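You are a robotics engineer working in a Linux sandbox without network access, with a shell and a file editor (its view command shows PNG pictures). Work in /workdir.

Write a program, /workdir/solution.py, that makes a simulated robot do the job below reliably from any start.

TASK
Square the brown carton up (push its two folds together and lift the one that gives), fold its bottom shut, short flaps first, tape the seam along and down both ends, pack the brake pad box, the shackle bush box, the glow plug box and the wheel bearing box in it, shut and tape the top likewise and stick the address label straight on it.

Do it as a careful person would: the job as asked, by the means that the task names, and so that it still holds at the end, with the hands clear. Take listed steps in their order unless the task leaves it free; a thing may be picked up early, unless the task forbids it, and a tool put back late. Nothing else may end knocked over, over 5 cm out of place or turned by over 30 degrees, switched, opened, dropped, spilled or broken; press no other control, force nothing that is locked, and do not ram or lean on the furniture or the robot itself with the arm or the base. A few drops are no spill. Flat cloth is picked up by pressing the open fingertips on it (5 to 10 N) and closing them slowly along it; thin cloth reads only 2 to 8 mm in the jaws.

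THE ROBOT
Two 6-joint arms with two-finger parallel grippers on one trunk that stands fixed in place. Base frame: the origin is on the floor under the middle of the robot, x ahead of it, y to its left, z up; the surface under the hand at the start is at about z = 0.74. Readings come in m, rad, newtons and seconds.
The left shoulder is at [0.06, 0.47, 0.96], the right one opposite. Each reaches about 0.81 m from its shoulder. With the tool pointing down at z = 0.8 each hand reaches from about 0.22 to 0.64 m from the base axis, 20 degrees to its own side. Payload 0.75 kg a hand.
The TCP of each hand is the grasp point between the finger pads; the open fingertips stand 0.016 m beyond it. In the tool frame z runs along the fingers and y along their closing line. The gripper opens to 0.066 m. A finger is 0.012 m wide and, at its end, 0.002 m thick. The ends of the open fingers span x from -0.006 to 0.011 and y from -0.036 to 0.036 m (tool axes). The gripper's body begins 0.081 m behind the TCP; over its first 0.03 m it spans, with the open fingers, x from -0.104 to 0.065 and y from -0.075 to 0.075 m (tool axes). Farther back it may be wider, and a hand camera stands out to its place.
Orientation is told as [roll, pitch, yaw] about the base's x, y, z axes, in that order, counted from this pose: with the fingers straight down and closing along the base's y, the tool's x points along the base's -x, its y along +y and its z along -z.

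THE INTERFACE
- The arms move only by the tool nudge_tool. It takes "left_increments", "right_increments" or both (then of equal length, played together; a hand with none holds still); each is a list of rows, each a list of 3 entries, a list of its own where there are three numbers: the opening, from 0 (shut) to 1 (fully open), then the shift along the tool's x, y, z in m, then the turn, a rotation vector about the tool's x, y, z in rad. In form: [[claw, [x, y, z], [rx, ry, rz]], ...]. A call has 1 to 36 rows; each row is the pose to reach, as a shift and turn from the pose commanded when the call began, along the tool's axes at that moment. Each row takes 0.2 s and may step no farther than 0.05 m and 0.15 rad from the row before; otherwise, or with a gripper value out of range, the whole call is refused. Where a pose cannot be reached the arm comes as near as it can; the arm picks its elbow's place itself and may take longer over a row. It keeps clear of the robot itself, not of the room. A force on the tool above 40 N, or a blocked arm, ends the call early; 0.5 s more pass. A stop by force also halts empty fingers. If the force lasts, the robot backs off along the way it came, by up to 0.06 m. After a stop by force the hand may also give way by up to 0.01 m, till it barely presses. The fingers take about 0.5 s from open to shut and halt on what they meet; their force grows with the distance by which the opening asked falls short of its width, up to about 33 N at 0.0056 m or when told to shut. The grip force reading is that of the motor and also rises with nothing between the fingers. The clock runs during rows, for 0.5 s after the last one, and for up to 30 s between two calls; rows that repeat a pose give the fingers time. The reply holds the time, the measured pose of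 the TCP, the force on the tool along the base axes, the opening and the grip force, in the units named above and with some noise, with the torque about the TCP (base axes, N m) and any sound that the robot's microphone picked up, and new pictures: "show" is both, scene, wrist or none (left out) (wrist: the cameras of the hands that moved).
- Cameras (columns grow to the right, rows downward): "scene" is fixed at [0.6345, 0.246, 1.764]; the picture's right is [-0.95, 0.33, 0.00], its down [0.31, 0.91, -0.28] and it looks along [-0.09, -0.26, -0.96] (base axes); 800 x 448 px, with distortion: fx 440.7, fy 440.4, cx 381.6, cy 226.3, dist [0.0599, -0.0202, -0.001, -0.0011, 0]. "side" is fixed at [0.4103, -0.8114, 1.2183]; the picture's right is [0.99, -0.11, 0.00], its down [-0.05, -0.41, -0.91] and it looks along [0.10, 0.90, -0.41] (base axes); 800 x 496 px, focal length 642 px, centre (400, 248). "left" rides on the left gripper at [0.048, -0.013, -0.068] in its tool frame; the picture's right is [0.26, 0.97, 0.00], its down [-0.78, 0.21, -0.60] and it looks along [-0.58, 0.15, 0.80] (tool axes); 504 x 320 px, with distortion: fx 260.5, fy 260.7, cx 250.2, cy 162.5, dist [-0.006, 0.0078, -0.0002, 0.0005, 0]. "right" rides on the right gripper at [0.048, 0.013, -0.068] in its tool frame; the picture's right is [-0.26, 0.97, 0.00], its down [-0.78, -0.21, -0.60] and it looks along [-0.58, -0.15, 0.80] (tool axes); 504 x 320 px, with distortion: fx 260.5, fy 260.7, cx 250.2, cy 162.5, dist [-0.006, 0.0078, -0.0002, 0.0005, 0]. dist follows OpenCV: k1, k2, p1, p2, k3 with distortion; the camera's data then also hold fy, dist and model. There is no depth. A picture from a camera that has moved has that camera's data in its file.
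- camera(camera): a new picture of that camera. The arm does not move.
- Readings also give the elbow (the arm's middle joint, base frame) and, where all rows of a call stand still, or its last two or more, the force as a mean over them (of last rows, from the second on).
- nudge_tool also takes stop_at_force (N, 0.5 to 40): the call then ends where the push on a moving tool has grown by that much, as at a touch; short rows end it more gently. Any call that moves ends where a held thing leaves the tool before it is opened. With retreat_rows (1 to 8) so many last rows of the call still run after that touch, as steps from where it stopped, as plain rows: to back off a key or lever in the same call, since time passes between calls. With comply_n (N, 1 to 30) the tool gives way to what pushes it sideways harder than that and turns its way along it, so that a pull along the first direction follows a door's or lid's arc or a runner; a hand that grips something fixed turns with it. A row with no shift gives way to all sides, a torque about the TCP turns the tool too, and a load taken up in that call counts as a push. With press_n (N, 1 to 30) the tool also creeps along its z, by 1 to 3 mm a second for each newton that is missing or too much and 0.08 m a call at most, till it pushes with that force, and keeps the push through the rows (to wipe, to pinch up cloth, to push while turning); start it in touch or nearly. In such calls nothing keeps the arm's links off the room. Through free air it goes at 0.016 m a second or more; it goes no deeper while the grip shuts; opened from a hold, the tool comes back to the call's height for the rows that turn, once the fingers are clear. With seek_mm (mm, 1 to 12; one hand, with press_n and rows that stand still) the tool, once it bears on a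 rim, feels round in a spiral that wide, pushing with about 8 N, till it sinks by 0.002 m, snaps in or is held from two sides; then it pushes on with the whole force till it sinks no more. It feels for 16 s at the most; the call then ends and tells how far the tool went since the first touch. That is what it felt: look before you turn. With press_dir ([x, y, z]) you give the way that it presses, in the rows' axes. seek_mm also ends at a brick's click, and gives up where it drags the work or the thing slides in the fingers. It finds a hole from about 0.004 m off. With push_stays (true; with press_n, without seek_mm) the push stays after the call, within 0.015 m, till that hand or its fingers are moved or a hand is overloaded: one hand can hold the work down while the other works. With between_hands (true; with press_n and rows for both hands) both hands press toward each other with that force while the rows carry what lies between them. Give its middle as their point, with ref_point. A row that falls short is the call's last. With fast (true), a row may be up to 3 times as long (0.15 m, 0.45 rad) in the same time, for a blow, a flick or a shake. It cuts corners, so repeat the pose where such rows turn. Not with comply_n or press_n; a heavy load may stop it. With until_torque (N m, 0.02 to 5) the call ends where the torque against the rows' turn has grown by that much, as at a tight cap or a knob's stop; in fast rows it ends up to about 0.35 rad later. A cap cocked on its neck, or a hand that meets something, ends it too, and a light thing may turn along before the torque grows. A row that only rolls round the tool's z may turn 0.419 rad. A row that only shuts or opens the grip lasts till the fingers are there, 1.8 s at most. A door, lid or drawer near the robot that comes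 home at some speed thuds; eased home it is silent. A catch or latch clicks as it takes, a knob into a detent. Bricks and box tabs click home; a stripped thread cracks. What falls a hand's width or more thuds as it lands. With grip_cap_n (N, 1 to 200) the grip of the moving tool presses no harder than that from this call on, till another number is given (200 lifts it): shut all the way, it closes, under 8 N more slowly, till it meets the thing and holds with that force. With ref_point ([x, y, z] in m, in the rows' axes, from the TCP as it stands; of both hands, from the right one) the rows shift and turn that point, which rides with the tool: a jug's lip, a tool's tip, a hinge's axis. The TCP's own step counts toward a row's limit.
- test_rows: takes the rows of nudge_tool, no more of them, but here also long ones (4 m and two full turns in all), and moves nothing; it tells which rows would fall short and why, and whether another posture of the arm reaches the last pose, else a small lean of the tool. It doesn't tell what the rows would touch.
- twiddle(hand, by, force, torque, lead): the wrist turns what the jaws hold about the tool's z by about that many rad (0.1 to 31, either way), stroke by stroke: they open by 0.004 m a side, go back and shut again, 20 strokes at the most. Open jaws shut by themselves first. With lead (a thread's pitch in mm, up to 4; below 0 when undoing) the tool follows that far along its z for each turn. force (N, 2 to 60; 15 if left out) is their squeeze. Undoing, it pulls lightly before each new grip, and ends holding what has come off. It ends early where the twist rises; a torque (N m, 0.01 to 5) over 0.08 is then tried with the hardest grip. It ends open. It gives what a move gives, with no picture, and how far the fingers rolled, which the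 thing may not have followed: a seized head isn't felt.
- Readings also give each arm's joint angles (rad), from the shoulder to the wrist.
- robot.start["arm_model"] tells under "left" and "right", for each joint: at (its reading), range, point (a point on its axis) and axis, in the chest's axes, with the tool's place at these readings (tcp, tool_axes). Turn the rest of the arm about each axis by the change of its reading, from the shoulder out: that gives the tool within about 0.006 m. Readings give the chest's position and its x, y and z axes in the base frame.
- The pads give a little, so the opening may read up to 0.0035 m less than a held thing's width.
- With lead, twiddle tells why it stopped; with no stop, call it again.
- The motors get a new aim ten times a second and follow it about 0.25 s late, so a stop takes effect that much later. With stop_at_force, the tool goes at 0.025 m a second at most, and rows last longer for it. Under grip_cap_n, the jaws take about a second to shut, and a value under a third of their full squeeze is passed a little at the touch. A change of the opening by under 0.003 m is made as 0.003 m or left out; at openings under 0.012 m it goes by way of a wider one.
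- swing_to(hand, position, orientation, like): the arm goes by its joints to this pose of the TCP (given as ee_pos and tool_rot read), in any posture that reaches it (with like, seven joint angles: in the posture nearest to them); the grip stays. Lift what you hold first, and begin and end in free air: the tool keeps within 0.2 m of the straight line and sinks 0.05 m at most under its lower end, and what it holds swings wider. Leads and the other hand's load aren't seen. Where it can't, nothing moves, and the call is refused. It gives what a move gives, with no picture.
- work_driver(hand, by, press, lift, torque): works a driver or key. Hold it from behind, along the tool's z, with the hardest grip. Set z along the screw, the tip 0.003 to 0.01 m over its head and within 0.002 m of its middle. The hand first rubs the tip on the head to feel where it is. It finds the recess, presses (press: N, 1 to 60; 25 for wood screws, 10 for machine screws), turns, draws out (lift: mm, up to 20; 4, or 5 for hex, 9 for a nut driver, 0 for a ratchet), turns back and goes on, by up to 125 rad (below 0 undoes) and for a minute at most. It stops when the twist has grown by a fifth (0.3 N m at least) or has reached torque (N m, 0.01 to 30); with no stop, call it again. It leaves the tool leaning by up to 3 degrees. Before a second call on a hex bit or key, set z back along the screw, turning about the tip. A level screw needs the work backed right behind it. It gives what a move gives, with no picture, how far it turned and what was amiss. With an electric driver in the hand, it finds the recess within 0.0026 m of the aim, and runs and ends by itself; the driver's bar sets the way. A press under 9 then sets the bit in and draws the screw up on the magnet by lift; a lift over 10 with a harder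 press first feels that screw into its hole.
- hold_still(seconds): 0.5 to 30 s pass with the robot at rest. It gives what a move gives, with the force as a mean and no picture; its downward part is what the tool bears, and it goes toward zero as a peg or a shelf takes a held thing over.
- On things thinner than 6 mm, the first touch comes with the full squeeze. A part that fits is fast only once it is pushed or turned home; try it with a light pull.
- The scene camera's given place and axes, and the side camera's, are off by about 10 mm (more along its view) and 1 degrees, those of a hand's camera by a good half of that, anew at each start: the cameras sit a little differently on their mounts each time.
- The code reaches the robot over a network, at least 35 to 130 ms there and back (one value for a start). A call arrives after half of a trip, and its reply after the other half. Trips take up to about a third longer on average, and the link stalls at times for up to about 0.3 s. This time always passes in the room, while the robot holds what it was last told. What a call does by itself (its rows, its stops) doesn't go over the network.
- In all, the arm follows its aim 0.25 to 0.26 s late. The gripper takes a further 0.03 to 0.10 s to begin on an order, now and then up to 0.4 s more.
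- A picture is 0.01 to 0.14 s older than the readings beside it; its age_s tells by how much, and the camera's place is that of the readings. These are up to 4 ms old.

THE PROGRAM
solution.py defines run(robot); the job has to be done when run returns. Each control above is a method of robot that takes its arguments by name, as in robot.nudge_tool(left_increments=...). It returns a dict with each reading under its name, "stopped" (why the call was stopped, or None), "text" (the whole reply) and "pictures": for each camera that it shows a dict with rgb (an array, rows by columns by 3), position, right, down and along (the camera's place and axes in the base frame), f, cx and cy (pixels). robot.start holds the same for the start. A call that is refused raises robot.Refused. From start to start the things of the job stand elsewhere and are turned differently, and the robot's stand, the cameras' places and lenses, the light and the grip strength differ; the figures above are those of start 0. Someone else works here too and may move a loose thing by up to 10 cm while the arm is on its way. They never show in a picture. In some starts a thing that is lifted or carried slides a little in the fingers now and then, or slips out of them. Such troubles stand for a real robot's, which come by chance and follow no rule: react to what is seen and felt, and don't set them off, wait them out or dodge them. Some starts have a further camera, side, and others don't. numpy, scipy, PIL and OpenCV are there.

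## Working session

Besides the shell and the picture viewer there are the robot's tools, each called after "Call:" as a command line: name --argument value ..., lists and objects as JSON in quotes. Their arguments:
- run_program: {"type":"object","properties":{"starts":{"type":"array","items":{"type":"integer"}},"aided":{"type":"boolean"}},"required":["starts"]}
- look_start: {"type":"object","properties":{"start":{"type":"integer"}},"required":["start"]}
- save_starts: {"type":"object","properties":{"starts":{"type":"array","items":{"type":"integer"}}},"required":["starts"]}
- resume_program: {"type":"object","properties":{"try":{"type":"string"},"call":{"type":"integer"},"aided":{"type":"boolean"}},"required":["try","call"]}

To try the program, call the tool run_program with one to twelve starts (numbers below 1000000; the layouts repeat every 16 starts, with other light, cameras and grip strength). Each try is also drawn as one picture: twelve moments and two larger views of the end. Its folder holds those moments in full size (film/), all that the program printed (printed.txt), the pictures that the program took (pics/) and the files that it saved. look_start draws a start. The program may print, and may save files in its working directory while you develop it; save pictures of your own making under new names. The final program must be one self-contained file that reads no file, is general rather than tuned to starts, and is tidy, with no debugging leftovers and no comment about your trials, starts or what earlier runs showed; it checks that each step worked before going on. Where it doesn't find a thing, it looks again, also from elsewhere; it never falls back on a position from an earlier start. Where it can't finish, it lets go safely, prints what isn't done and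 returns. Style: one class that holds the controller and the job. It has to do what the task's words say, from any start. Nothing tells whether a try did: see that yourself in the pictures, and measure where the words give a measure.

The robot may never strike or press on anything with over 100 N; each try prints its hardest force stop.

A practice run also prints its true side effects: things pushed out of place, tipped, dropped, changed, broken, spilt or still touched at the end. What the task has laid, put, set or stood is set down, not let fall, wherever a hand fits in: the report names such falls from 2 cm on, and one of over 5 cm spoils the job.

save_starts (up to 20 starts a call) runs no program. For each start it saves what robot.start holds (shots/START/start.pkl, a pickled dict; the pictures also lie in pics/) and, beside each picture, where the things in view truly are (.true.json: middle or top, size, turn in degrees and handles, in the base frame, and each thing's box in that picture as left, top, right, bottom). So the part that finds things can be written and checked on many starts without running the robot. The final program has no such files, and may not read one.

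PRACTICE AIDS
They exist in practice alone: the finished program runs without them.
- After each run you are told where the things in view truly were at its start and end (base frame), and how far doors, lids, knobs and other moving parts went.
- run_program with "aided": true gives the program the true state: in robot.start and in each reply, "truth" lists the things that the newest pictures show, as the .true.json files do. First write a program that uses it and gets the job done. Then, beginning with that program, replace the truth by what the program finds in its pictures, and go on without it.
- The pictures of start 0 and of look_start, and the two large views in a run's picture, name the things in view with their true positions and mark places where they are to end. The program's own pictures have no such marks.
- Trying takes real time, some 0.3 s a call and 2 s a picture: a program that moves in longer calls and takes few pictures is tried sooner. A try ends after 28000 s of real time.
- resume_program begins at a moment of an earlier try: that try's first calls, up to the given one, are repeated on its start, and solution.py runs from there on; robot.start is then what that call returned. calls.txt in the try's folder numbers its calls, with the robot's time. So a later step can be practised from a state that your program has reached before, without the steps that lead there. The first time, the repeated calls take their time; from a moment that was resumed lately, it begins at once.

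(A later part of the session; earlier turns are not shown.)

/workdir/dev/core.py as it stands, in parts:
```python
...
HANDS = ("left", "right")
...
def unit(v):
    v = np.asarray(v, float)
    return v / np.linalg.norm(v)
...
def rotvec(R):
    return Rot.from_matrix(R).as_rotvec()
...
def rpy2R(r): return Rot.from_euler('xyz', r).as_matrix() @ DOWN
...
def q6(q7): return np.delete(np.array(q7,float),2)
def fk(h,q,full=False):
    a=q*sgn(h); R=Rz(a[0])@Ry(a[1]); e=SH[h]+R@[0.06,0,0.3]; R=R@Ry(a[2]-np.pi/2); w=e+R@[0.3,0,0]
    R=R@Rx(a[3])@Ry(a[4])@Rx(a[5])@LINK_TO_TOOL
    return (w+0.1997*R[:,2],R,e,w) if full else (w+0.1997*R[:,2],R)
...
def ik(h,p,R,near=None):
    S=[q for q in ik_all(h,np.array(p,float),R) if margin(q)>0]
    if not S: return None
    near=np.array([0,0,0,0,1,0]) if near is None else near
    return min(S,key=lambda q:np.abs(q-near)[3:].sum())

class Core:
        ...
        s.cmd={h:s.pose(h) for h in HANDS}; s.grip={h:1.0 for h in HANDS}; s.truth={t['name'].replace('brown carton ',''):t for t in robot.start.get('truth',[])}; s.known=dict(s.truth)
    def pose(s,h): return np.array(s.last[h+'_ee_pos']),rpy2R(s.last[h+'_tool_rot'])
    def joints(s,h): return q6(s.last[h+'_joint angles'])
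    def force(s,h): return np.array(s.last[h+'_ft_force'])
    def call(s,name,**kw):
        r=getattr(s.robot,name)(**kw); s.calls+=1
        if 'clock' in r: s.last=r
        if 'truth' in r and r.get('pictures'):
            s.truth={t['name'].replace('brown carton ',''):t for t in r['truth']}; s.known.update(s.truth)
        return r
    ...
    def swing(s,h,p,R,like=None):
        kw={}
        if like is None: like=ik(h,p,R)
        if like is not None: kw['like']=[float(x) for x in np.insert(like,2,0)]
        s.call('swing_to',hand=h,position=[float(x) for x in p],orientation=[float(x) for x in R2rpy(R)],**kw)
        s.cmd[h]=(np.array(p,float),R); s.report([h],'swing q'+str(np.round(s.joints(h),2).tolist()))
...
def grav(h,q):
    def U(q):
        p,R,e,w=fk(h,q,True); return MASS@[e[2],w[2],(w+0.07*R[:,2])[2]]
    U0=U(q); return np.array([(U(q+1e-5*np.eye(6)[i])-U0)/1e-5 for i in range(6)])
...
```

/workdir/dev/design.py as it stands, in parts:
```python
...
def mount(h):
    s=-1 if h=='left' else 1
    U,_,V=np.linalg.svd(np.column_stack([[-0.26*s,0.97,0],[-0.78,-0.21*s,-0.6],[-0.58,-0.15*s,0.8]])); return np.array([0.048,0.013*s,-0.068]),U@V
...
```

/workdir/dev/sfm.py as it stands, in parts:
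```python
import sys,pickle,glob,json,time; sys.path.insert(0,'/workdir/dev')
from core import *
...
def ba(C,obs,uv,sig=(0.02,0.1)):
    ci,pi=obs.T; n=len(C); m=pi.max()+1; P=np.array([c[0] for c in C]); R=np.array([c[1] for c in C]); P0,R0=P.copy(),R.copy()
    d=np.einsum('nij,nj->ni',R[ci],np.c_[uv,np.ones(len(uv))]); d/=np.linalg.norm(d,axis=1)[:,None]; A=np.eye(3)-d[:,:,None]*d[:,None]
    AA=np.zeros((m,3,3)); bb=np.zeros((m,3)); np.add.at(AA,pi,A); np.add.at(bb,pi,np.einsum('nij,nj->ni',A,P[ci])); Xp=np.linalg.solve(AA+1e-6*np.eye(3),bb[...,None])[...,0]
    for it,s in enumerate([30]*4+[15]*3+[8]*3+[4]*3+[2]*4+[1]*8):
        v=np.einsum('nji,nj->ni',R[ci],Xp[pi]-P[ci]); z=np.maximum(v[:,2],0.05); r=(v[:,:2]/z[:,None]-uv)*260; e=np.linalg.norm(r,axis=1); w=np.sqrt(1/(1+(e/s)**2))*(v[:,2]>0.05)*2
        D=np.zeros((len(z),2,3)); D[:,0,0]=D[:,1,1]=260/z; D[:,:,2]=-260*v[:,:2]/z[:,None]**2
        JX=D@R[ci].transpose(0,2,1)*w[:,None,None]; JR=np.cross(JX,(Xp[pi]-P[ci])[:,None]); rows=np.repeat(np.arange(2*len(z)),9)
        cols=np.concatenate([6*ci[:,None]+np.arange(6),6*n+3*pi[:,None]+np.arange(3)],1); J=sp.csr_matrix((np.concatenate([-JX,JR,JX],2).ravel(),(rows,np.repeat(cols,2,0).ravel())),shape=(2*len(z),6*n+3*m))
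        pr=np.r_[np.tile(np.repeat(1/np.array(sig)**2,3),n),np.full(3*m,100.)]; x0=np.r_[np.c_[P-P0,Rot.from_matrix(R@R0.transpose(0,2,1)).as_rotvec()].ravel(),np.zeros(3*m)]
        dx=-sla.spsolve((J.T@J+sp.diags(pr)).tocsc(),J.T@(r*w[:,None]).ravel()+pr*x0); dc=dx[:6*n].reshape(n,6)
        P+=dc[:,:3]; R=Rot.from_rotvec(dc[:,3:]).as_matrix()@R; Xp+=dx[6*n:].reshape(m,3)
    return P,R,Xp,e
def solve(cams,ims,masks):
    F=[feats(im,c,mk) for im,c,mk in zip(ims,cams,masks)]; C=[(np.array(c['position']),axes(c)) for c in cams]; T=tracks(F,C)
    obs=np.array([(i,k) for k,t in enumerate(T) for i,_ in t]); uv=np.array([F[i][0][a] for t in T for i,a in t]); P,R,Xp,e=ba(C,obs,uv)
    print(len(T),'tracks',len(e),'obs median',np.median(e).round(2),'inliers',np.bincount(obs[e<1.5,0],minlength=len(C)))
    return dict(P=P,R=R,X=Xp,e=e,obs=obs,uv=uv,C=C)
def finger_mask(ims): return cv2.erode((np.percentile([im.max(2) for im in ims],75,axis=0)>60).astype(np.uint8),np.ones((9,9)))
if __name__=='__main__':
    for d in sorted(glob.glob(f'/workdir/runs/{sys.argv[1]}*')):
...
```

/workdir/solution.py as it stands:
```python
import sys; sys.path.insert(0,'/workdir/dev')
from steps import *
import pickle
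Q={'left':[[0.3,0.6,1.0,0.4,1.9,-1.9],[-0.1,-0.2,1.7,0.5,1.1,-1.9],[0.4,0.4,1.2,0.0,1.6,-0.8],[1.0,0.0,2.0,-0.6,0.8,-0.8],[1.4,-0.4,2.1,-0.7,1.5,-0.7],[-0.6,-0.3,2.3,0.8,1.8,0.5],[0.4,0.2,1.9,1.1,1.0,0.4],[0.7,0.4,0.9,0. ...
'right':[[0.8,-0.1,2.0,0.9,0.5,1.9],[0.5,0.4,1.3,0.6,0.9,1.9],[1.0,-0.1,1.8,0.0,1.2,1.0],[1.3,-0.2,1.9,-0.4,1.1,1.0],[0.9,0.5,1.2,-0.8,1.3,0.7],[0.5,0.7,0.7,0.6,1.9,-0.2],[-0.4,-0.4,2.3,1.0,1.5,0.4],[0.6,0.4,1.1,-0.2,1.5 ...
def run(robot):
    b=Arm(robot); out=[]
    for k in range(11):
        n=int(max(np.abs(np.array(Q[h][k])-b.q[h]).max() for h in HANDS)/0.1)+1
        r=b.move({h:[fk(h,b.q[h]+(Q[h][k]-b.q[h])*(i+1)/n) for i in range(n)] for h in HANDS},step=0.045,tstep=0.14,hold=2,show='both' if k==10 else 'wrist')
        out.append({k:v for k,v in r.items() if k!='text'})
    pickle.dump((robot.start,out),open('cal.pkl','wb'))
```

```bash
cd /workdir; cat > dev/cal.py <<'E'
import sys,pickle,glob,time; sys.path.insert(0,'/workdir/dev')
from core import *
import scipy.sparse as sp
from scipy.sparse.csgraph import connected_components
from types import SimpleNamespace as NS
np.set_printoptions(linewidth=200,suppress=True,precision=2)
def exp(v): return Rot.from_rotvec(v).as_matrix()
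def views_of(r):
    out=[]
    for name,c in r['pictures'].items():
        U,_,V=np.linalg.svd(np.column_stack([c['right'],c['down'],c['along']]))
        v=NS(name=name,rgb=c['rgb'],K=np.array([[c['f'],0,c['cx']],[0,c.get('fy',c['f']),c['cy']],[0,0,1]]),dist=np.array(c.get('dist',[0.0]*5),float),p0=np.array(c['position']),R0=U@V)
        if name in HANDS:
            v.tool=np.array(r[name+'_ee_pos']),rpy2R(r[name+'_tool_rot']); v.q=ik(name,*v.tool,q6(r[name+'_joint angles']))
            p,R=v.tool; v.mount=R.T@(v.p0-p),R.T@v.R0
        out.append(v)
    return out
def place(v,c):
    if v.name not in HANDS: return v.p0+c[6:9],exp(c[9:])@v.R0
    p,R=fk(v.name,v.q+c[:6]); return p+R@(v.mount[0]+c[6:9]),R@exp(c[9:])@v.mount[1]
def features(v,mask):
    g=cv2.createCLAHE(2,(4,4)).apply(cv2.cvtColor(v.rgb,cv2.COLOR_RGB2GRAY))
    k,d=cv2.SIFT_create(1500,4,0.02,enable_precise_upscale=True).detectAndCompute(g,mask)
    return cv2.undistortPoints(np.array([x.pt for x in k])[:,None],v.K,v.dist)[:,0],np.sqrt(d/d.sum(1,keepdims=True))
def rays(v,uv,R):
    d=np.c_[uv,np.ones(len(uv))]@R.T; return d/np.linalg.norm(d,axis=1,keepdims=True)
def tracks(V,F):
    first=np.cumsum([0]+[len(f[0]) for f in F]); links=[]
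    for i in range(len(V)):
        for j in range(i):
            S=F[i][1]@F[j][1].T; a=np.arange(len(S)); b=S.argmax(1); best=S[a,b]; ok=S.argmax(0)[b]==a; S[a,b]=0
            ok&=1-best<0.64*(1-S.max(1))
            ok&=np.abs(np.cross(rays(V[i],F[i][0],V[i].R0),rays(V[j],F[j][0][b],V[j].R0))@unit(V[i].p0-V[j].p0))<0.2
            a,b=a[ok],b[ok]
            if len(a)<12: continue
            _,m=cv2.findEssentialMat(F[i][0][a],F[j][0][b],np.eye(3),cv2.RANSAC,0.999,0.005)
            if m is not None and m.sum()>=12: links.append(np.c_[first[i]+a,first[j]+b][m[:,0]>0])
    L=np.vstack(links); _,t=connected_components(sp.coo_matrix((np.ones(len(L)),L.T),shape=(first[-1],)*2),directed=False)
    ci=np.repeat(np.arange(len(V)),np.diff(first)); n=np.bincount(t); distinct=np.bincount(np.unique(np.c_[t,ci],axis=0)[:,0])
    keep=((n>=3)&(n==distinct))[t]
    return ci[keep],np.unique(t[keep],return_inverse=True)[1],np.vstack([f[0] for f in F])[keep]
NAMES=('left','right','scene','side')
SIG=np.r_[np.tile([0.01,0.01,0.01,0.04,0.04,0.04]+[0.006]*6,2),np.tile([1]*6+[0.012]*3+[0.02]*3,2)]
def bundle(V,ci,pi,uv,SIG=SIG):
    cal=np.zeros((4,12)); slot=np.array([NAMES.index(v.name) for v in V]); m=pi.max()+1; N=len(ci); f=np.array([v.K[0,0] for v in V])[ci]
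    def sums(x): out=np.zeros((m,)+x.shape[1:]); np.add.at(out,pi,x); return out
    P=np.array([v.p0 for v in V]); R=np.array([v.R0 for v in V])
    d=np.einsum('nij,nj->ni',R[ci],np.c_[uv,np.ones(N)]); d/=np.linalg.norm(d,axis=1)[:,None]; A=np.eye(3)-d[:,:,None]*d[:,None]
    Xp=np.linalg.solve(sums(A)+1e-6*np.eye(3),sums(A@P[ci,:,None]))[...,0]
    for s in [30]*3+[15]*3+[8]*3+[4]*3+[2]*3+[1]*8:
        C=[place(v,cal[k]) for v,k in zip(V,slot)]; P=np.array([c[0] for c in C]); R=np.array([c[1] for c in C]); M=np.zeros((len(V),6,48))
        for i,(v,k) in enumerate(zip(V,slot)):
            for j in range(12):
                p,Q=place(v,cal[k]+1e-5*np.eye(12)[j]); M[i,:,12*k+j]=np.r_[p-P[i],rotvec(Q@R[i].T)]/1e-5
        arm=Xp[pi]-P[ci]; c=np.einsum('nji,nj->ni',R[ci],arm); z=np.maximum(c[:,2],0.05); r=(c[:,:2]/z[:,None]-uv)*f[:,None]; e=np.linalg.norm(r,axis=1); w=2*(c[:,2]>0.05)/np.hypot(1,e/s)
        D=np.zeros((N,2,3)); D[:,0,0]=D[:,1,1]=1; D[:,:,2]=-c[:,:2]/z[:,None]
        JX=D@R[ci].transpose(0,2,1)*(w*f/z)[:,None,None]; JC=np.concatenate([-JX,np.cross(JX,arm[:,None])],2)@M[ci]; r=(r*w[:,None])[...,None]; JT=JX.transpose(0,2,1)
        Vi=np.linalg.inv(sums(JT@JX)+100*np.eye(3)); W=sums(JT@JC); gx=sums(JT@r); Jc=JC.reshape(-1,48)
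        H=Jc.T@Jc+np.diag(SIG**-2.0)-W.reshape(-1,48).T@(Vi@W).reshape(-1,48); g=Jc.T@r.ravel()+cal.ravel()/SIG**2-W.reshape(-1,48).T@(Vi@gx).ravel()
        dc=-np.linalg.solve(H,g); cal+=dc.reshape(4,12); Xp-=(Vi@(gx+(W@dc)[...,None]))[...,0]
    return cal,Xp,e,np.linalg.inv(H)
def load(s,run='081'):
    st,out=pickle.load(open(f'/workdir/runs/{run}_start{s}/cal.pkl','rb'))
    return st,views_of(st)+[v for r in out for v in views_of(r) if v.name in HANDS]
def masks(V): return {h:cv2.erode((np.percentile([v.rgb.max(2) for v in V if v.name==h],75,axis=0)>60).astype(np.uint8),np.ones((9,9))) for h in HANDS}
if __name__=='__main__':
    for s in map(int,sys.argv[1:]):
        st,V=load(s); t=time.time(); M=masks(V); F=[features(v,M.get(v.name)) for v in V]; t1=time.time(); T=tracks(V,F); t2=time.time()
        cal,Xp,e,cov=bundle(V,*T); print(s,'times',round(t1-t,1),round(t2-t1,1),round(time.time()-t2,1),'median',np.median(e).round(2),[(v.name[:2],int(n)) for v,n in zip(V,np.bincount(T[0][e<1.5],minlength=len(V)))].__repr__().replace("'",'').replace('), (',' ').replace(', ',''))
        U=np.r_[[57.3]*6,[1000]*3,[57.3]*3]; sd=np.sqrt(np.diag(cov)).reshape(4,12)
        for k in range(4): print('  ',NAMES[k],cal[k]*U,'' if k>1 or s!=12 else sd[k]*U)
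        good=np.bincount(T[1],e<1)>=4; z=Xp[good]; z=z[np.abs(z[:,2]-0.74)<0.003]; print('   table',len(z),np.linalg.lstsq(np.c_[z[:,:2]-[0.45,0],np.ones(len(z))],z[:,2]-0.74)[0]*1000)
        pickle.dump((cal,T,Xp,e),open(f'/workdir/runs/081_start{s}/fit.pkl','wb'))
E
python3 dev/cal.py 12 0 4 7 11 25
```

```text
12 times 1.6 6.2 0.9 median 0.39 [(sc100 ri131 le176 si82 ri98 le50 ri142 le150 ri188 le208 ri169 le163 ri116 le203 ri111 le83 ri112 le161 ri126 le190 ri144 le103 ri37 le259 ri34 le54)]
   left [-0.27  0.07 -0.3   0.61 -0.99  1.26  2.17  0.81  0.38 -0.28  0.56 -0.04] [0.01 0.02 0.02 0.   0.01 0.34 0.11 0.3  0.08 0.01 0.01 0.34]
   right [-1.27 -0.57  0.56  3.43 -1.    2.1  -8.82 -4.51  6.77 -0.   -0.17  0.04] [0.01 0.02 0.02 0.01 0.01 0.34 0.14 0.27 0.12 0.01 0.02 0.34]
   scene [ 0.    0.    0.    0.    0.    0.    3.73  3.91  1.56 -0.12 -0.97 -0.49] 
   side [ 0.    0.    0.    0.    0.    0.   -9.26  6.93 -1.03 -0.09  0.18 -0.96] 
   table 108 [ 0.8  -0.59  0.05]
0 times 1.7 5.6 0.8 median 0.37 [(sc103 ri117 le185 si98 ri101 le74 ri114 le220 ri121 le244 ri101 le174 ri52 le201 ri105 le109 ri72 le159 ri113 le313 ri87 le149 ri16 le288 ri20 le51)]
   left [ 0.15  0.1   0.26 -1.63  0.99  1.12  3.16  5.19 -3.38 -0.4   0.41 -0.06] 
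   right [ 1.31  0.16  0.13 -2.28 -0.96  0.44  0.7   5.69 -5.23 -0.3   0.19  0.01] 
   scene [ 0.    0.    0.    0.    0.    0.   -1.93 -2.9  -4.7   0.26 -0.42  0.15] 
   side [0.   0.   0.   0.   0.   0.   4.43 8.42 0.86 0.05 0.72 0.71] 
   table 141 [-0.92  2.83 -0.68]
4 times 1.5 5.9 0.9 median 0.34 [(sc162 ri72 le208 si81 ri201 le57 ri214 le171 ri171 le250 ri132 le171 ri99 le152 ri210 le115 ri146 le281 ri167 le237 ri104 le75 ri88 le312 ri91 le63)]
   left [ 0.54  0.25 -0.06 -0.74 -1.06  1.72  0.85 -4.17 -3.98 -0.15  0.23 -0.02] 
   right [ -1.52  -0.1    0.19   2.84   0.76  -0.58  -0.16   0.88 -13.24   0.15   0.21  -0.  ] 
   scene [ 0.    0.    0.    0.    0.    0.    0.71 11.2   1.97 -0.28  0.46 -0.2 ] 
   side [ 0.    0.    0.    0.    0.    0.   -6.11  1.63  0.84 -0.35 -0.16 -0.64] 
   table 173 [-1.62 -0.09 -1.39]
7 times 1.5 5.6 0.8 median 0.41 [(sc162 ri135 le180 si85 ri83 le45 ri85 le108 ri114 le165 ri114 le125 ri24 le192 ri84 le58 ri111 le144 ri88 le175 ri89 le79 ri54 le201 ri44 le35)]
   left [-0.57  0.67 -0.18  2.63  0.29  2.15 -4.94 -0.83 -2.74 -0.23 -0.23 -0.03] 
   right [-1.73  0.38  0.29  3.44  1.03 -1.6  -1.37  5.53 -6.53  0.14 -0.25 -0.04] 
   scene [ 0.    0.    0.    0.    0.    0.   13.85 -1.27 10.28  0.6   0.17 -0.03] 
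   side [  0.     0.     0.     0.     0.     0.    -9.5    2.51 -11.05   0.75   0.55  -0.42] 
   table 22 [11.15 -1.16 -0.29]
11 times 1.6 6.9 0.9 median 0.44 [(sc139 ri162 le196 si127 ri147 le67 ri221 le101 ri238 le165 ri246 le160 ri144 le152 ri176 le71 ri205 le150 ri217 le155 ri177 le38 ri85 le184 ri69 le34)]
   left [ 0.17 -0.01  0.1   0.25 -1.21 -1.86 -0.47  4.38  4.04 -0.38  0.41  0.02] 
   right [-1.31 -0.25  0.17  3.08  0.86  0.9  -1.61 -0.11 -0.35  0.27  0.86  0.01] 
   scene [ 0.    0.    0.    0.    0.    0.    4.34  0.27 16.24 -0.15 -0.27 -0.63] 
   side [ 0.    0.    0.    0.    0.    0.   -2.14 -2.36  2.6  -0.14  0.31  0.21] 
   table 95 [-3.24 -4.25  0.2 ]
25 times 1.6 6.6 0.9 median 0.33 [(sc111 ri200 le149 si93 ri165 le55 ri218 le115 ri236 le210 ri176 le187 ri93 le140 ri187 le49 ri187 le183 ri199 le163 ri138 le82 ri45 le229 ri40 le25)]
   left [-0.94 -0.61  0.27  1.41  0.72 -0.2  -3.11  1.31 -0.18  0.37 -0.2   0.04] 
   right [ 0.55 -0.36  0.04 -0.33 -1.65 -0.94 -3.38  0.26 -1.4  -0.33  0.71  0.11] 
   scene [ 0.    0.    0.    0.    0.    0.   -6.03 -7.9   8.53  0.11  0.1   0.92] 
   side [ 0.    0.    0.    0.    0.    0.    6.12  0.58  1.73 -0.25  0.08 -0.49] 
   table 17 [1.31 0.4  1.84]
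```

```bash
cd /workdir; cat > /tmp/t.py <<'E'
from cal import *
def proj(v,c,P):
    p,R=place(v,c); return cv2.projectPoints((np.array(P,float)-p)@R,np.zeros(3),np.zeros(3),v.K,v.dist)[0][:,0]
rows=[]
for s in (12,0,4,7,11,25):
    st,V=load(s); cal=pickle.load(open(f'/workdir/runs/081_start{s}/fit.pkl','rb'))[0]; row=[]
    for k,h in enumerate(HANDS):
        W=[v for v in V if v.name==h]; im=np.percentile([v.rgb for v in W],70,axis=0).astype(np.uint8); v=W[0]; p,R=fk(h,v.q+cal[k][:6])
        for sy in (-1,1):
            P=[p+R@[x,sy*y,0.016] for x,y in ((0,0.033),(0.0095,0.033),(0.0095,0.035),(0,0.035))]; a=proj(v,cal[k],P); c0=cal[k].copy(); c0[6:]=0; b=proj(v,c0,P)
            m=np.round(a.mean(0)).astype(int); crop=cv2.resize(im[m[1]-25:m[1]+25,m[0]-25:m[0]+25],None,fx=5,fy=5,interpolation=cv2.INTER_CUBIC)
            for pts,col in ((a,(0,255,0)),(b,(0,0,255))): cv2.polylines(crop,[np.round((pts-m+25.5)*5).astype(int)],1,col,1,16)
            row.append(crop)
    rows.append(np.hstack(row))
cv2.imwrite('/workdir/v/m.png',np.hstack([np.vstack(rows[:3]),np.vstack(rows[3:])]))
E
PYTHONPATH=dev python3 /tmp/t.py
```

```text
Traceback (most recent call last):
  File "/tmp/t.py", line 1, in <module>
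    from cal import *
  File "/workdir/dev/cal.py", line 2, in <module>
    from core import *
  File "/workdir/dev/core.py", line 1, in <module>
    import numpy as np, cv2
ModuleNotFoundError: No module named 'cv2'
```

View /workdir/v/m.png

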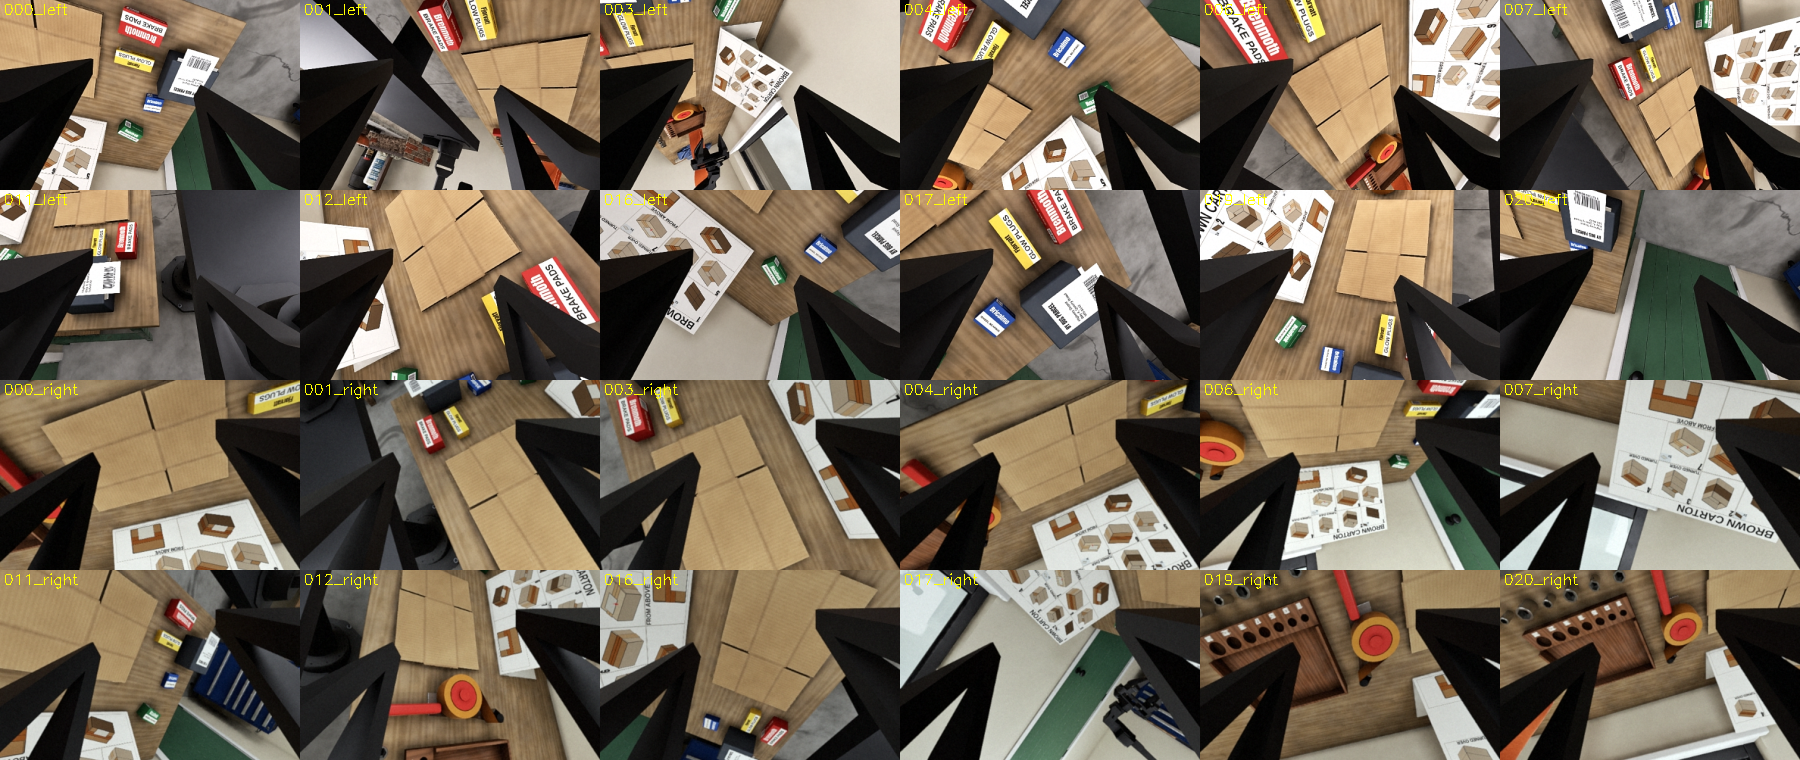

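```bash
cd /workdir; cp /tmp/t.py dev/t.py; python3 dev/t.py
```

```text
(no output)
```

View /workdir/v/m.png

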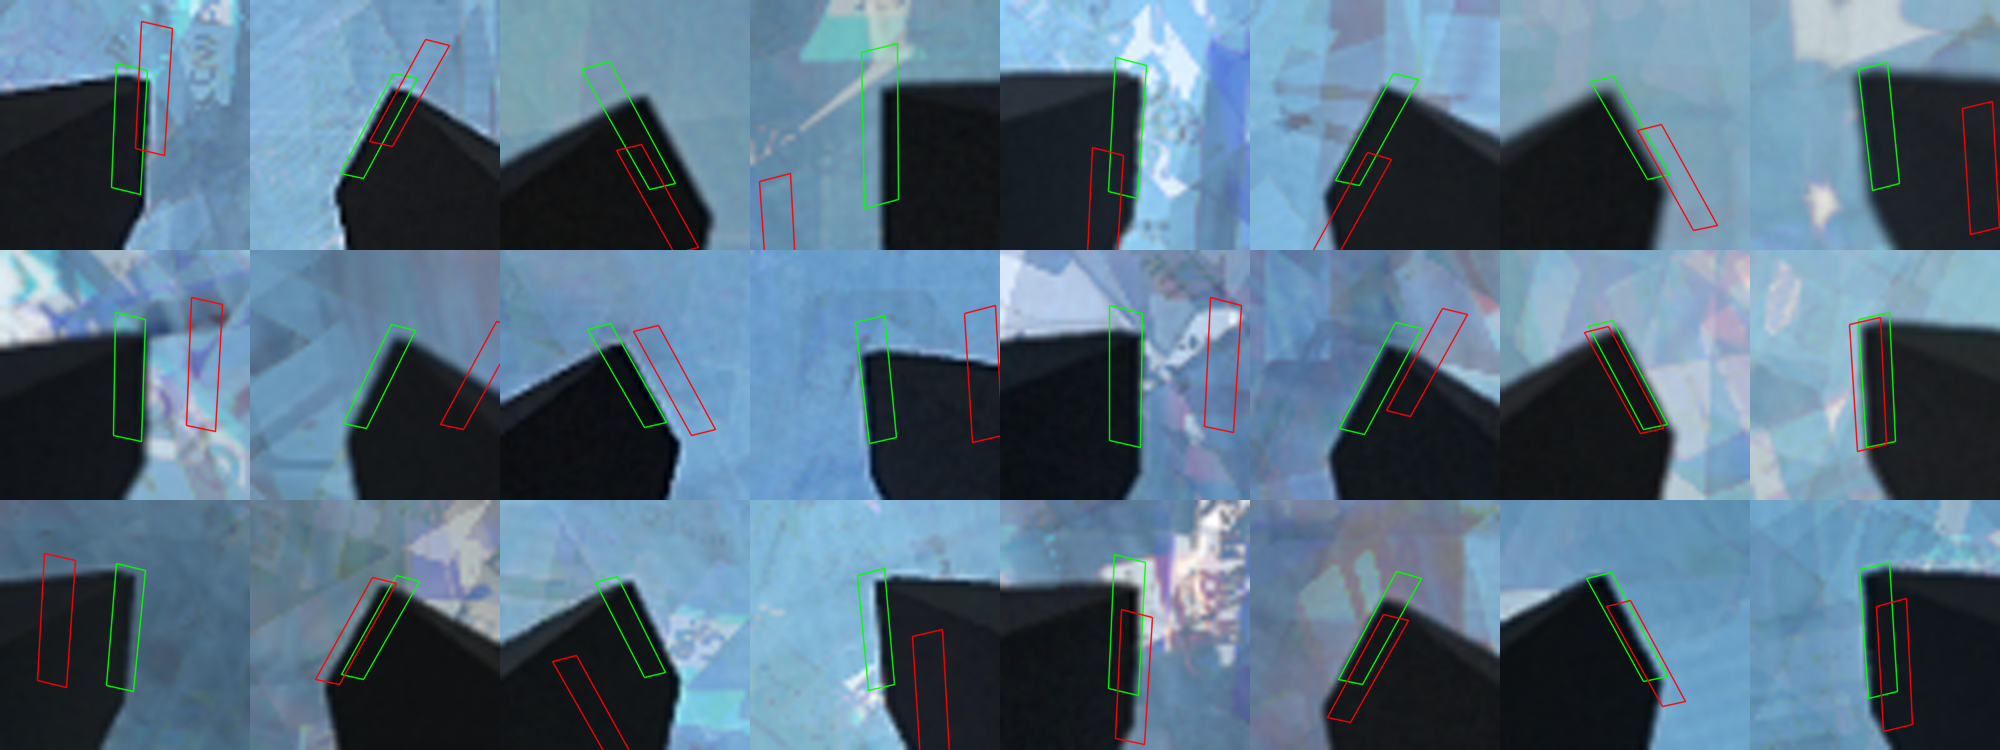

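```bash
cd /workdir; for r in 063 068 070 075 078 079 080; do echo "== $r"; sed -n '3,$p' runs/${r}_start12/solution.py | cut -c1-260; grep -h "swing q" runs/${r}_start12/log.txt | cut -c1-100; done
```

```text
== 063
def run(robot):
    b=Arm(robot); b.load('047',7); LF,u,v=b.flat()
    def look(*c): b.pic(*(c or ('side',))); b.angles()
    diamond3(b,u,v,look)
    c=np.array(b.truth['back wall']['centre']); b.say(c)
    b.swing('left',np.array([0.33,0.25,1.03]),DOWN)
    stand(b,c,(0.40,-0.13),look)
    c=centre(b); c[2]=0.912; b.say(c)
    b.to('right',b.aim['right'][0]+[-0.03,-0.17,0.02])
    at=fold_pair(b,c,0.1115,look,((0,20),(40,60),(80,100)))
    b.move(cat(at(80,F=2),at(60,F=1),at(45,gap=0.04,F=0)),step=0.02); look(); b.save()
19 t40 swing q[0.68,-0.03,1.71,0.0,1.47,0.68] l:[0.33,0.25,1.028] e[-1,0,-2] F[3,-4,1] o0.000
20 t42 swing q[1.4,0.26,2.11,-1.5,1.27,0.76] r:[0.309,-0.131,0.967] e[0,0,-1] F[2,5,-2] o0.000
31 t60 swing q[0.59,0.21,1.62,0.83,0.97,1.79] l:[0.402,0.096,1.029] e[0,-1,-1] F[-5,4,-2] o0.000
33 t63 swing q[0.11,0.0,1.89,0.87,1.28,1.4] r:[0.402,-0.286,1.029] e[0,0,0] F[5,1,0] o0.000
== 068
def run(robot):
    b=Arm(robot); b.load('066',64)
    def look(*c): b.pic(*(c or ('side',))); b.angles()
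    c=centre(b); c[2]=0.912
    straddle(b,'right',c-0.1115*Y,-Y,look,lean=10)
    b.to('right',b.aim['right'][0]+[0,-0.06,0.02])
    straddle(b,'left',c+0.1115*Y,Y,look,lean=20)
    b.to('left',b.aim['left'][0]+[0,0.15,0.02]); b.save()
    quarter(b,centre(b),(0.40,-0.11),look)
    c=centre(b); c[2]=0.9165; b.say(c)
    b.to('right',b.aim['right'][0]+[0,-0.08,0.02])
    at=fold_pair(b,c,0.0765,look,((0,20,40),(60,75),(90,)),F=6)
    b.move({h:[(b.aim[h][0]+0.07*Z+(0.06*Y if h=='left' else -0.06*Y),None)] for h in HANDS})
    look('scene','side'); b.save()
66 t97 swing q[0.66,0.08,1.67,0.01,1.12,0.67] r:[0.4,-0.205,1.007] e[0,-1,-1] F[5,4,1] o0.066
74 t107 swing q[0.92,0.49,1.11,0.04,1.15,0.95] l:[0.398,0.011,1.006] e[-2,0,-1] F[-5,7,-1] o0.066
83 t122 swing q[0.96,0.32,1.25,0.0,1.57,2.52] r:[0.32,-0.102,1.024] e[0,0,0] F[-5,-6,-2] o0.046
92 t137 swing q[0.66,0.32,1.44,0.78,0.96,1.91] l:[0.411,0.049,1.033] e[1,-1,-1] F[-6,4,-1] o0.000
94 t140 swing q[0.17,0.03,1.84,0.87,1.25,1.46] r:[0.411,-0.264,1.033] e[0,0,-1] F[6,1,0] o0.000
== 070
def run(robot):
    b=Arm(robot); b.load('068',104)
    def look(*c): b.pic(*(c or ('side',))); b.angles(); b.tell('gun','tape')
    c=np.array([0.4075,-0.1115,0.918])
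    R=leaning(22,-44,[0.404,0.966,0]); b.to('left',b.aim['left'][0]+0.04*Z,g=1)
    W=[(c+[-0.01,0,0.065]-R@TC,R,1),(c+[-0.01,0,0.03]-R@TC,R,1,-4*Z),(c+[-0.01,0,0.0]-R@TC,R,1,-12*Z)]
    b.to('right',[0.407,-0.36,0.98],g=0.75)
    start_way(b,'left',W); b.move({'left':W[1:]},step=0.012,hold=1); look('side','left')
    b.swing('right',[0.407,-0.409,0.86],DOWN); look('right'); b.save()
    b.to('right',[0.407,-0.409,0.762],step=0.015,hold=1); b.to('right',g=0,hold=4); look('right')
    b.weight['right']=4; b.to('right',[0.407,-0.409,0.90],step=0.012,hold=1); look('side'); b.save()
    W=[gun_pose([0.555,-0.30,0.86],3),gun_pose([0.555,-0.113,0.862],3)]
    b.move({'right':W},step=0.02,tstep=0.08,hold=1); look('side','scene','right'); b.save()
107 t153 swing q[1.21,0.81,0.72,-0.64,1.08,0.96] l:[0.389,-0.109,0.996] e[-1,-1,-1] F[-4,10,-2] o0.0
111 t157 swing q[0.18,0.19,2.04,-0.0,0.91,0.17] r:[0.406,-0.409,0.859] e[-1,0,-1] F[1,0,2] o0.050
== 075
def run(robot):
    b=Arm(robot); b.load('070',112)
    def look(*c): b.pic(*(c or ('side',))); gun_true(b); b.tell('tape ')
    R=Ry(rad(-34))@Rz(np.pi)@DOWN; p=np.array([0.408,-0.405,0.769])
    W=[(p+0.08*Z,R),(p,R),(p+0.12*Z,R)]; b.say([(np.round(x[1],2),np.round(x[2:5],2)) for x in branches('right',W)])
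    start_way(b,'right',W); look('right')
    b.to('right',p,step=0.015,hold=1); b.to('right',g=0,hold=4); look('right','side')
    G,ro=gun_frame(40); b.arm={'right':(ro,G@[0.055,0.018,0.0])}
    b.weight['right']=4; b.to('right',p+0.10*Z,step=0.012,hold=1); look('side','right'); b.call('hold_still',seconds=4); look(); b.save()
    W=[gun_pose([0.55,-0.30,0.86],3,d=40),gun_pose([0.555,-0.113,0.862],3,d=40)]
    b.move({'right':W},step=0.02,tstep=0.08,hold=1); look('side','scene','right'); b.save()
    P=lambda x,z,l,F=0*Z:gun_pose([x,-0.106-(x-0.41)*0.035,z],l,F,d=40)
    def do(*w,step=0.008,**k): b.move({'right':list(w)},step=step,tstep=0.06,hold=1,**k)
    do(P(0.55,0.862,3),P(0.534,0.862,3,-5*X)); look('side')
    do(P(0.534,0.89,4,-4*X+3*Z),P(0.534,0.918,8,-3*X+4*Z)); look('side')
    do(P(0.534,0.934,12,-1*X+4*Z),P(0.527,0.94,12,-3*X+2*Z),P(0.515,0.938,12,-2*Z-4*X),P(0.50,0.932,12,-5*Z-4*X),P(0.48,0.932,12,-6*Z-4*X)); look('scene','left','side'); b.save()
113 t159 swing q[0.26,0.03,2.48,-1.25,0.15,-1.68] r:[0.407,-0.406,0.848] e[-1,-1,-1] F[4,1,-3] o0.05
== 078
def run(robot):
    b=Arm(robot); b.load('076',143); off=np.array([-0.012,0.02,0.028])*[0,1,1]
    def look(*c): b.pic(*(c or ('side',))); r=gun_true(b); return r
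    P=lambda x,z,l,F=0*Z:gun_pose(off+[x,-0.108-(x-0.41)*0.035,z],l,F,d=55)
    def do(*w,step=0.008,**k): b.move({'right':list(w)},step=step,tstep=0.06,hold=1,**k)
    do(P(0.29,0.92,45,-3*Z-3*X),P(0.28,0.93,50,-3*X)); look('side')
    do(P(0.28,0.91,54,-2*Z)); look('side')
    do(P(0.286,0.90,56,4*X-2*Z)); look('side'); b.save()
    do(P(0.286,0.86,56,5*X-4*Z)); look('side'); b.save()
    do(P(0.286,0.86,44,5*X-4*Z)); look('side')
    do(P(0.286,0.86,36,5*X-4*Z)); look('side')
    do(P(0.286,0.86,28,5*X-4*Z)); look('side'); b.save()
    do(P(0.25,0.86,28,0*Z),P(0.24,0.92,28,0*Z)); look('scene','side'); b.save()
== 079
def run(robot):
    b=Arm(robot); b.load('078',160)
    def look(*c): b.pic(*(c or ('side',))); b.tell('gun'); b.angles()
    b.to('left',b.aim['left'][0]+[0,0.05,0.05],g=0)
    gun_back(b,np.array([0.408,-0.395,0.769]),look); b.save()
    flip(b,np.array([0.407,-0.109]),rad(-2),(0.40,-0.10),look); b.save()
172 t243 swing q[0.66,0.41,1.57,0.93,0.85,1.66] l:[0.41,0.048,0.958] e[-2,1,-3] F[5,-4,-2] o0.000
174 t247 swing q[0.08,0.17,2.11,-1.84,-1.2,0.93] r:[0.403,-0.261,0.965] e[1,0,1] F[-3,0,1] o0.066
== 080
def run(robot):
    b=Arm(robot); b.load('079',170)
    def look(*c): b.pic(*(c or ('side',))); b.angles()
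    flip(b,np.array([0.407,-0.109]),rad(-2),(0.39,-0.10),look,F=14); b.save()
    b.to('right',b.aim['right'][0]+[0,-0.05,0.05]); look('scene','side')
    c,yaw=carton(b) if len(sys.argv)==0 or 'dry' not in sys.argv[0] else (np.array([0.39,-0.1,0]),0); b.say(c,yaw)
    spread(b,c,yaw,look); b.save()
    b.to('left',b.aim['left'][0]+[0,0.1,0.03]); look('scene','side')
    c,yaw=carton(b) if len(sys.argv)==0 or 'dry' not in sys.argv[0] else (np.array([0.39,-0.1,0]),0); b.say(c,yaw)
    drag(b,c,yaw,(0.39,-0.19),look); b.save()
172 t243 swing q[0.69,0.42,1.46,0.7,0.92,1.88] l:[0.412,0.046,0.964] e[0,0,1] F[2,-2,-1] o0.000
174 t247 swing q[0.08,0.17,2.11,-1.84,-1.2,0.93] r:[0.402,-0.261,0.964] e[0,0,0] F[-4,0,0] o0.066
192 t270 swing q[0.87,0.79,0.76,0.31,1.28,2.33] l:[0.41,-0.039,0.954] e[0,0,-1] F[-7,9,-2] o0.000
194 t276 swing q[0.58,0.21,1.72,0.42,0.98,2.03] r:[0.403,-0.164,0.954] e[1,0,0] F[-4,-3,-1] o0.000
207 t290 swing q[0.82,0.53,1.13,-0.09,1.59,-0.69] r:[0.402,-0.132,0.964] e[0,0,0] F[-6,-6,-2] o0.066
```

```bash
cd /workdir; cat > dev/t.py <<'E'
from cal import *
import runpy
Q=runpy.run_path('/workdir/solution.py')['Q']; A={h:[] for h in HANDS}
for s in (12,0,4,7,11,25):
    st,out=pickle.load(open(f'/workdir/runs/081_start{s}/cal.pkl','rb'))
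    for h in HANDS:
        q=np.array([ik(h,np.array(r[h+'_ee_pos']),rpy2R(r[h+'_tool_rot']),q6(r[h+'_joint angles'])) for r in out]); T=np.array(Q[h]); side=np.sign(np.diff(np.vstack([q6(st[h+'_joint angles']),T]),axis=0)); G=np.array([grav(h,x) for x in T]); E=(q-T)*1000
        co=np.array([np.linalg.lstsq(np.c_[side[:,j],np.ones(11)],E[:,j])[0] for j in range(6)]); res=E-side*co[:,0]-co[:,1]
        print(s,h[0],'fric',co[:,0].round(1),'const',co[:,1].round(1),'res',res.std(0).round(1),'raw',np.sqrt((E**2).mean(0)).round(1))
E
python3 dev/t.py
```

```text
12 l fric [1.6 1.  0.3 2.8 0.2 3.2] const [ 0.3  2.4  1.4 -1.2  0.5 -2.9] res [1.5 4.9 4.4 2.5 2.4 4.8] raw [2.2 5.6 4.6 3.8 2.4 5.9]
12 r fric [ 1.7 -0.6  3.3 10.6  1.2 -7.9] const [ -6.4   3.5   6.5  12.9  -6.2 -20.3] res [ 7.9 10.4 10.  15.5  7.9 15. ] raw [10.8 11.  12.5 21.8 10.1 25.6]
0 l fric [ 1.5  0.9 -1.6  2.9 -1.1  3.2] const [ 2.2 -1.2  9.7 -1.1 -4.4 -2.6] res [2.  4.5 5.5 2.7 4.1 7.8] raw [ 3.3  4.7 10.9  4.   6.3  8.4]
0 r fric [ 2.3  0.1  2.9  9.8  0.8 -6.5] const [ -4.3   6.2   2.4   9.9  -4.4 -15.9] res [ 7.8  5.6  5.6 14.5  6.7 15. ] raw [ 9.7  8.3  6.8 19.2  8.1 22.2]
4 l fric [ 3.  -0.7 -2.1  2.5  0.5  6. ] const [-3.6  2.3  5.7  0.5 -4.7 -8.1] res [ 8.   4.8  6.4  5.6  6.6 10.1] raw [ 9.3  5.4  8.4  6.2  8.  13.1]
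4 r fric [ 2.2 -1.  -0.5  6.8 -1.4 -5.7] const [-1.5 -3.6 11.6  4.8 -6.2 -8. ] res [4.3 6.8 6.  7.7 5.1 8.6] raw [ 5.2  7.7 13.  10.7  8.1 12.5]
7 l fric [ 1.3  0.4  3.9  3.8 -0.3  1.9] const [ 0.4  1.1  4.4  0.7 -4.1 -3.4] res [2.2 4.2 5.  3.4 3.4 6. ] raw [2.5 4.4 8.3 5.2 5.4 6.8]
7 r fric [-1.   1.6  8.3  7.5  5.8 -6.9] const [ -4.8   9.9  -3.5   9.   -3.6 -16. ] res [ 6.1  7.6  8.5 11.7  7.8 10.1] raw [ 7.6 12.4 12.2 15.8 10.2 19.4]
11 l fric [ 0.7  1.7  2.6  4.1 -1.2  3.9] const [-3.   2.3  5.   0.6 -4.5 -6.6] res [4.8 4.1 4.9 5.  4.8 8.6] raw [ 5.7  5.   7.9  6.6  7.  10.7]
11 r fric [-0.5 -0.9  0.1  3.2  0.2  0.8] const [-0.4 -0.6  5.8  1.8 -4.5 -3.4] res [2.7 2.9 3.9 3.3 3.8 4.3] raw [2.7 3.1 7.  4.7 5.9 5.6]
25 l fric [-1.4 -0.7 -0.6  1.2 -2.1  2.2] const [-0.1  1.   3.9 -1.7 -1.9 -1.3] res [3.4 3.9 6.3 3.1 4.  4.1] raw [3.7 4.1 7.3 3.7 5.1 4.6]
25 r fric [-1.   0.9  2.9  1.   2.9  2.4] const [-1.2  3.2  1.1  1.7 -3.3 -3.9] res [3.1 4.5 4.2 3.6 3.9 4. ] raw [3.3 5.5 5.3 4.  5.8 6.1]
```

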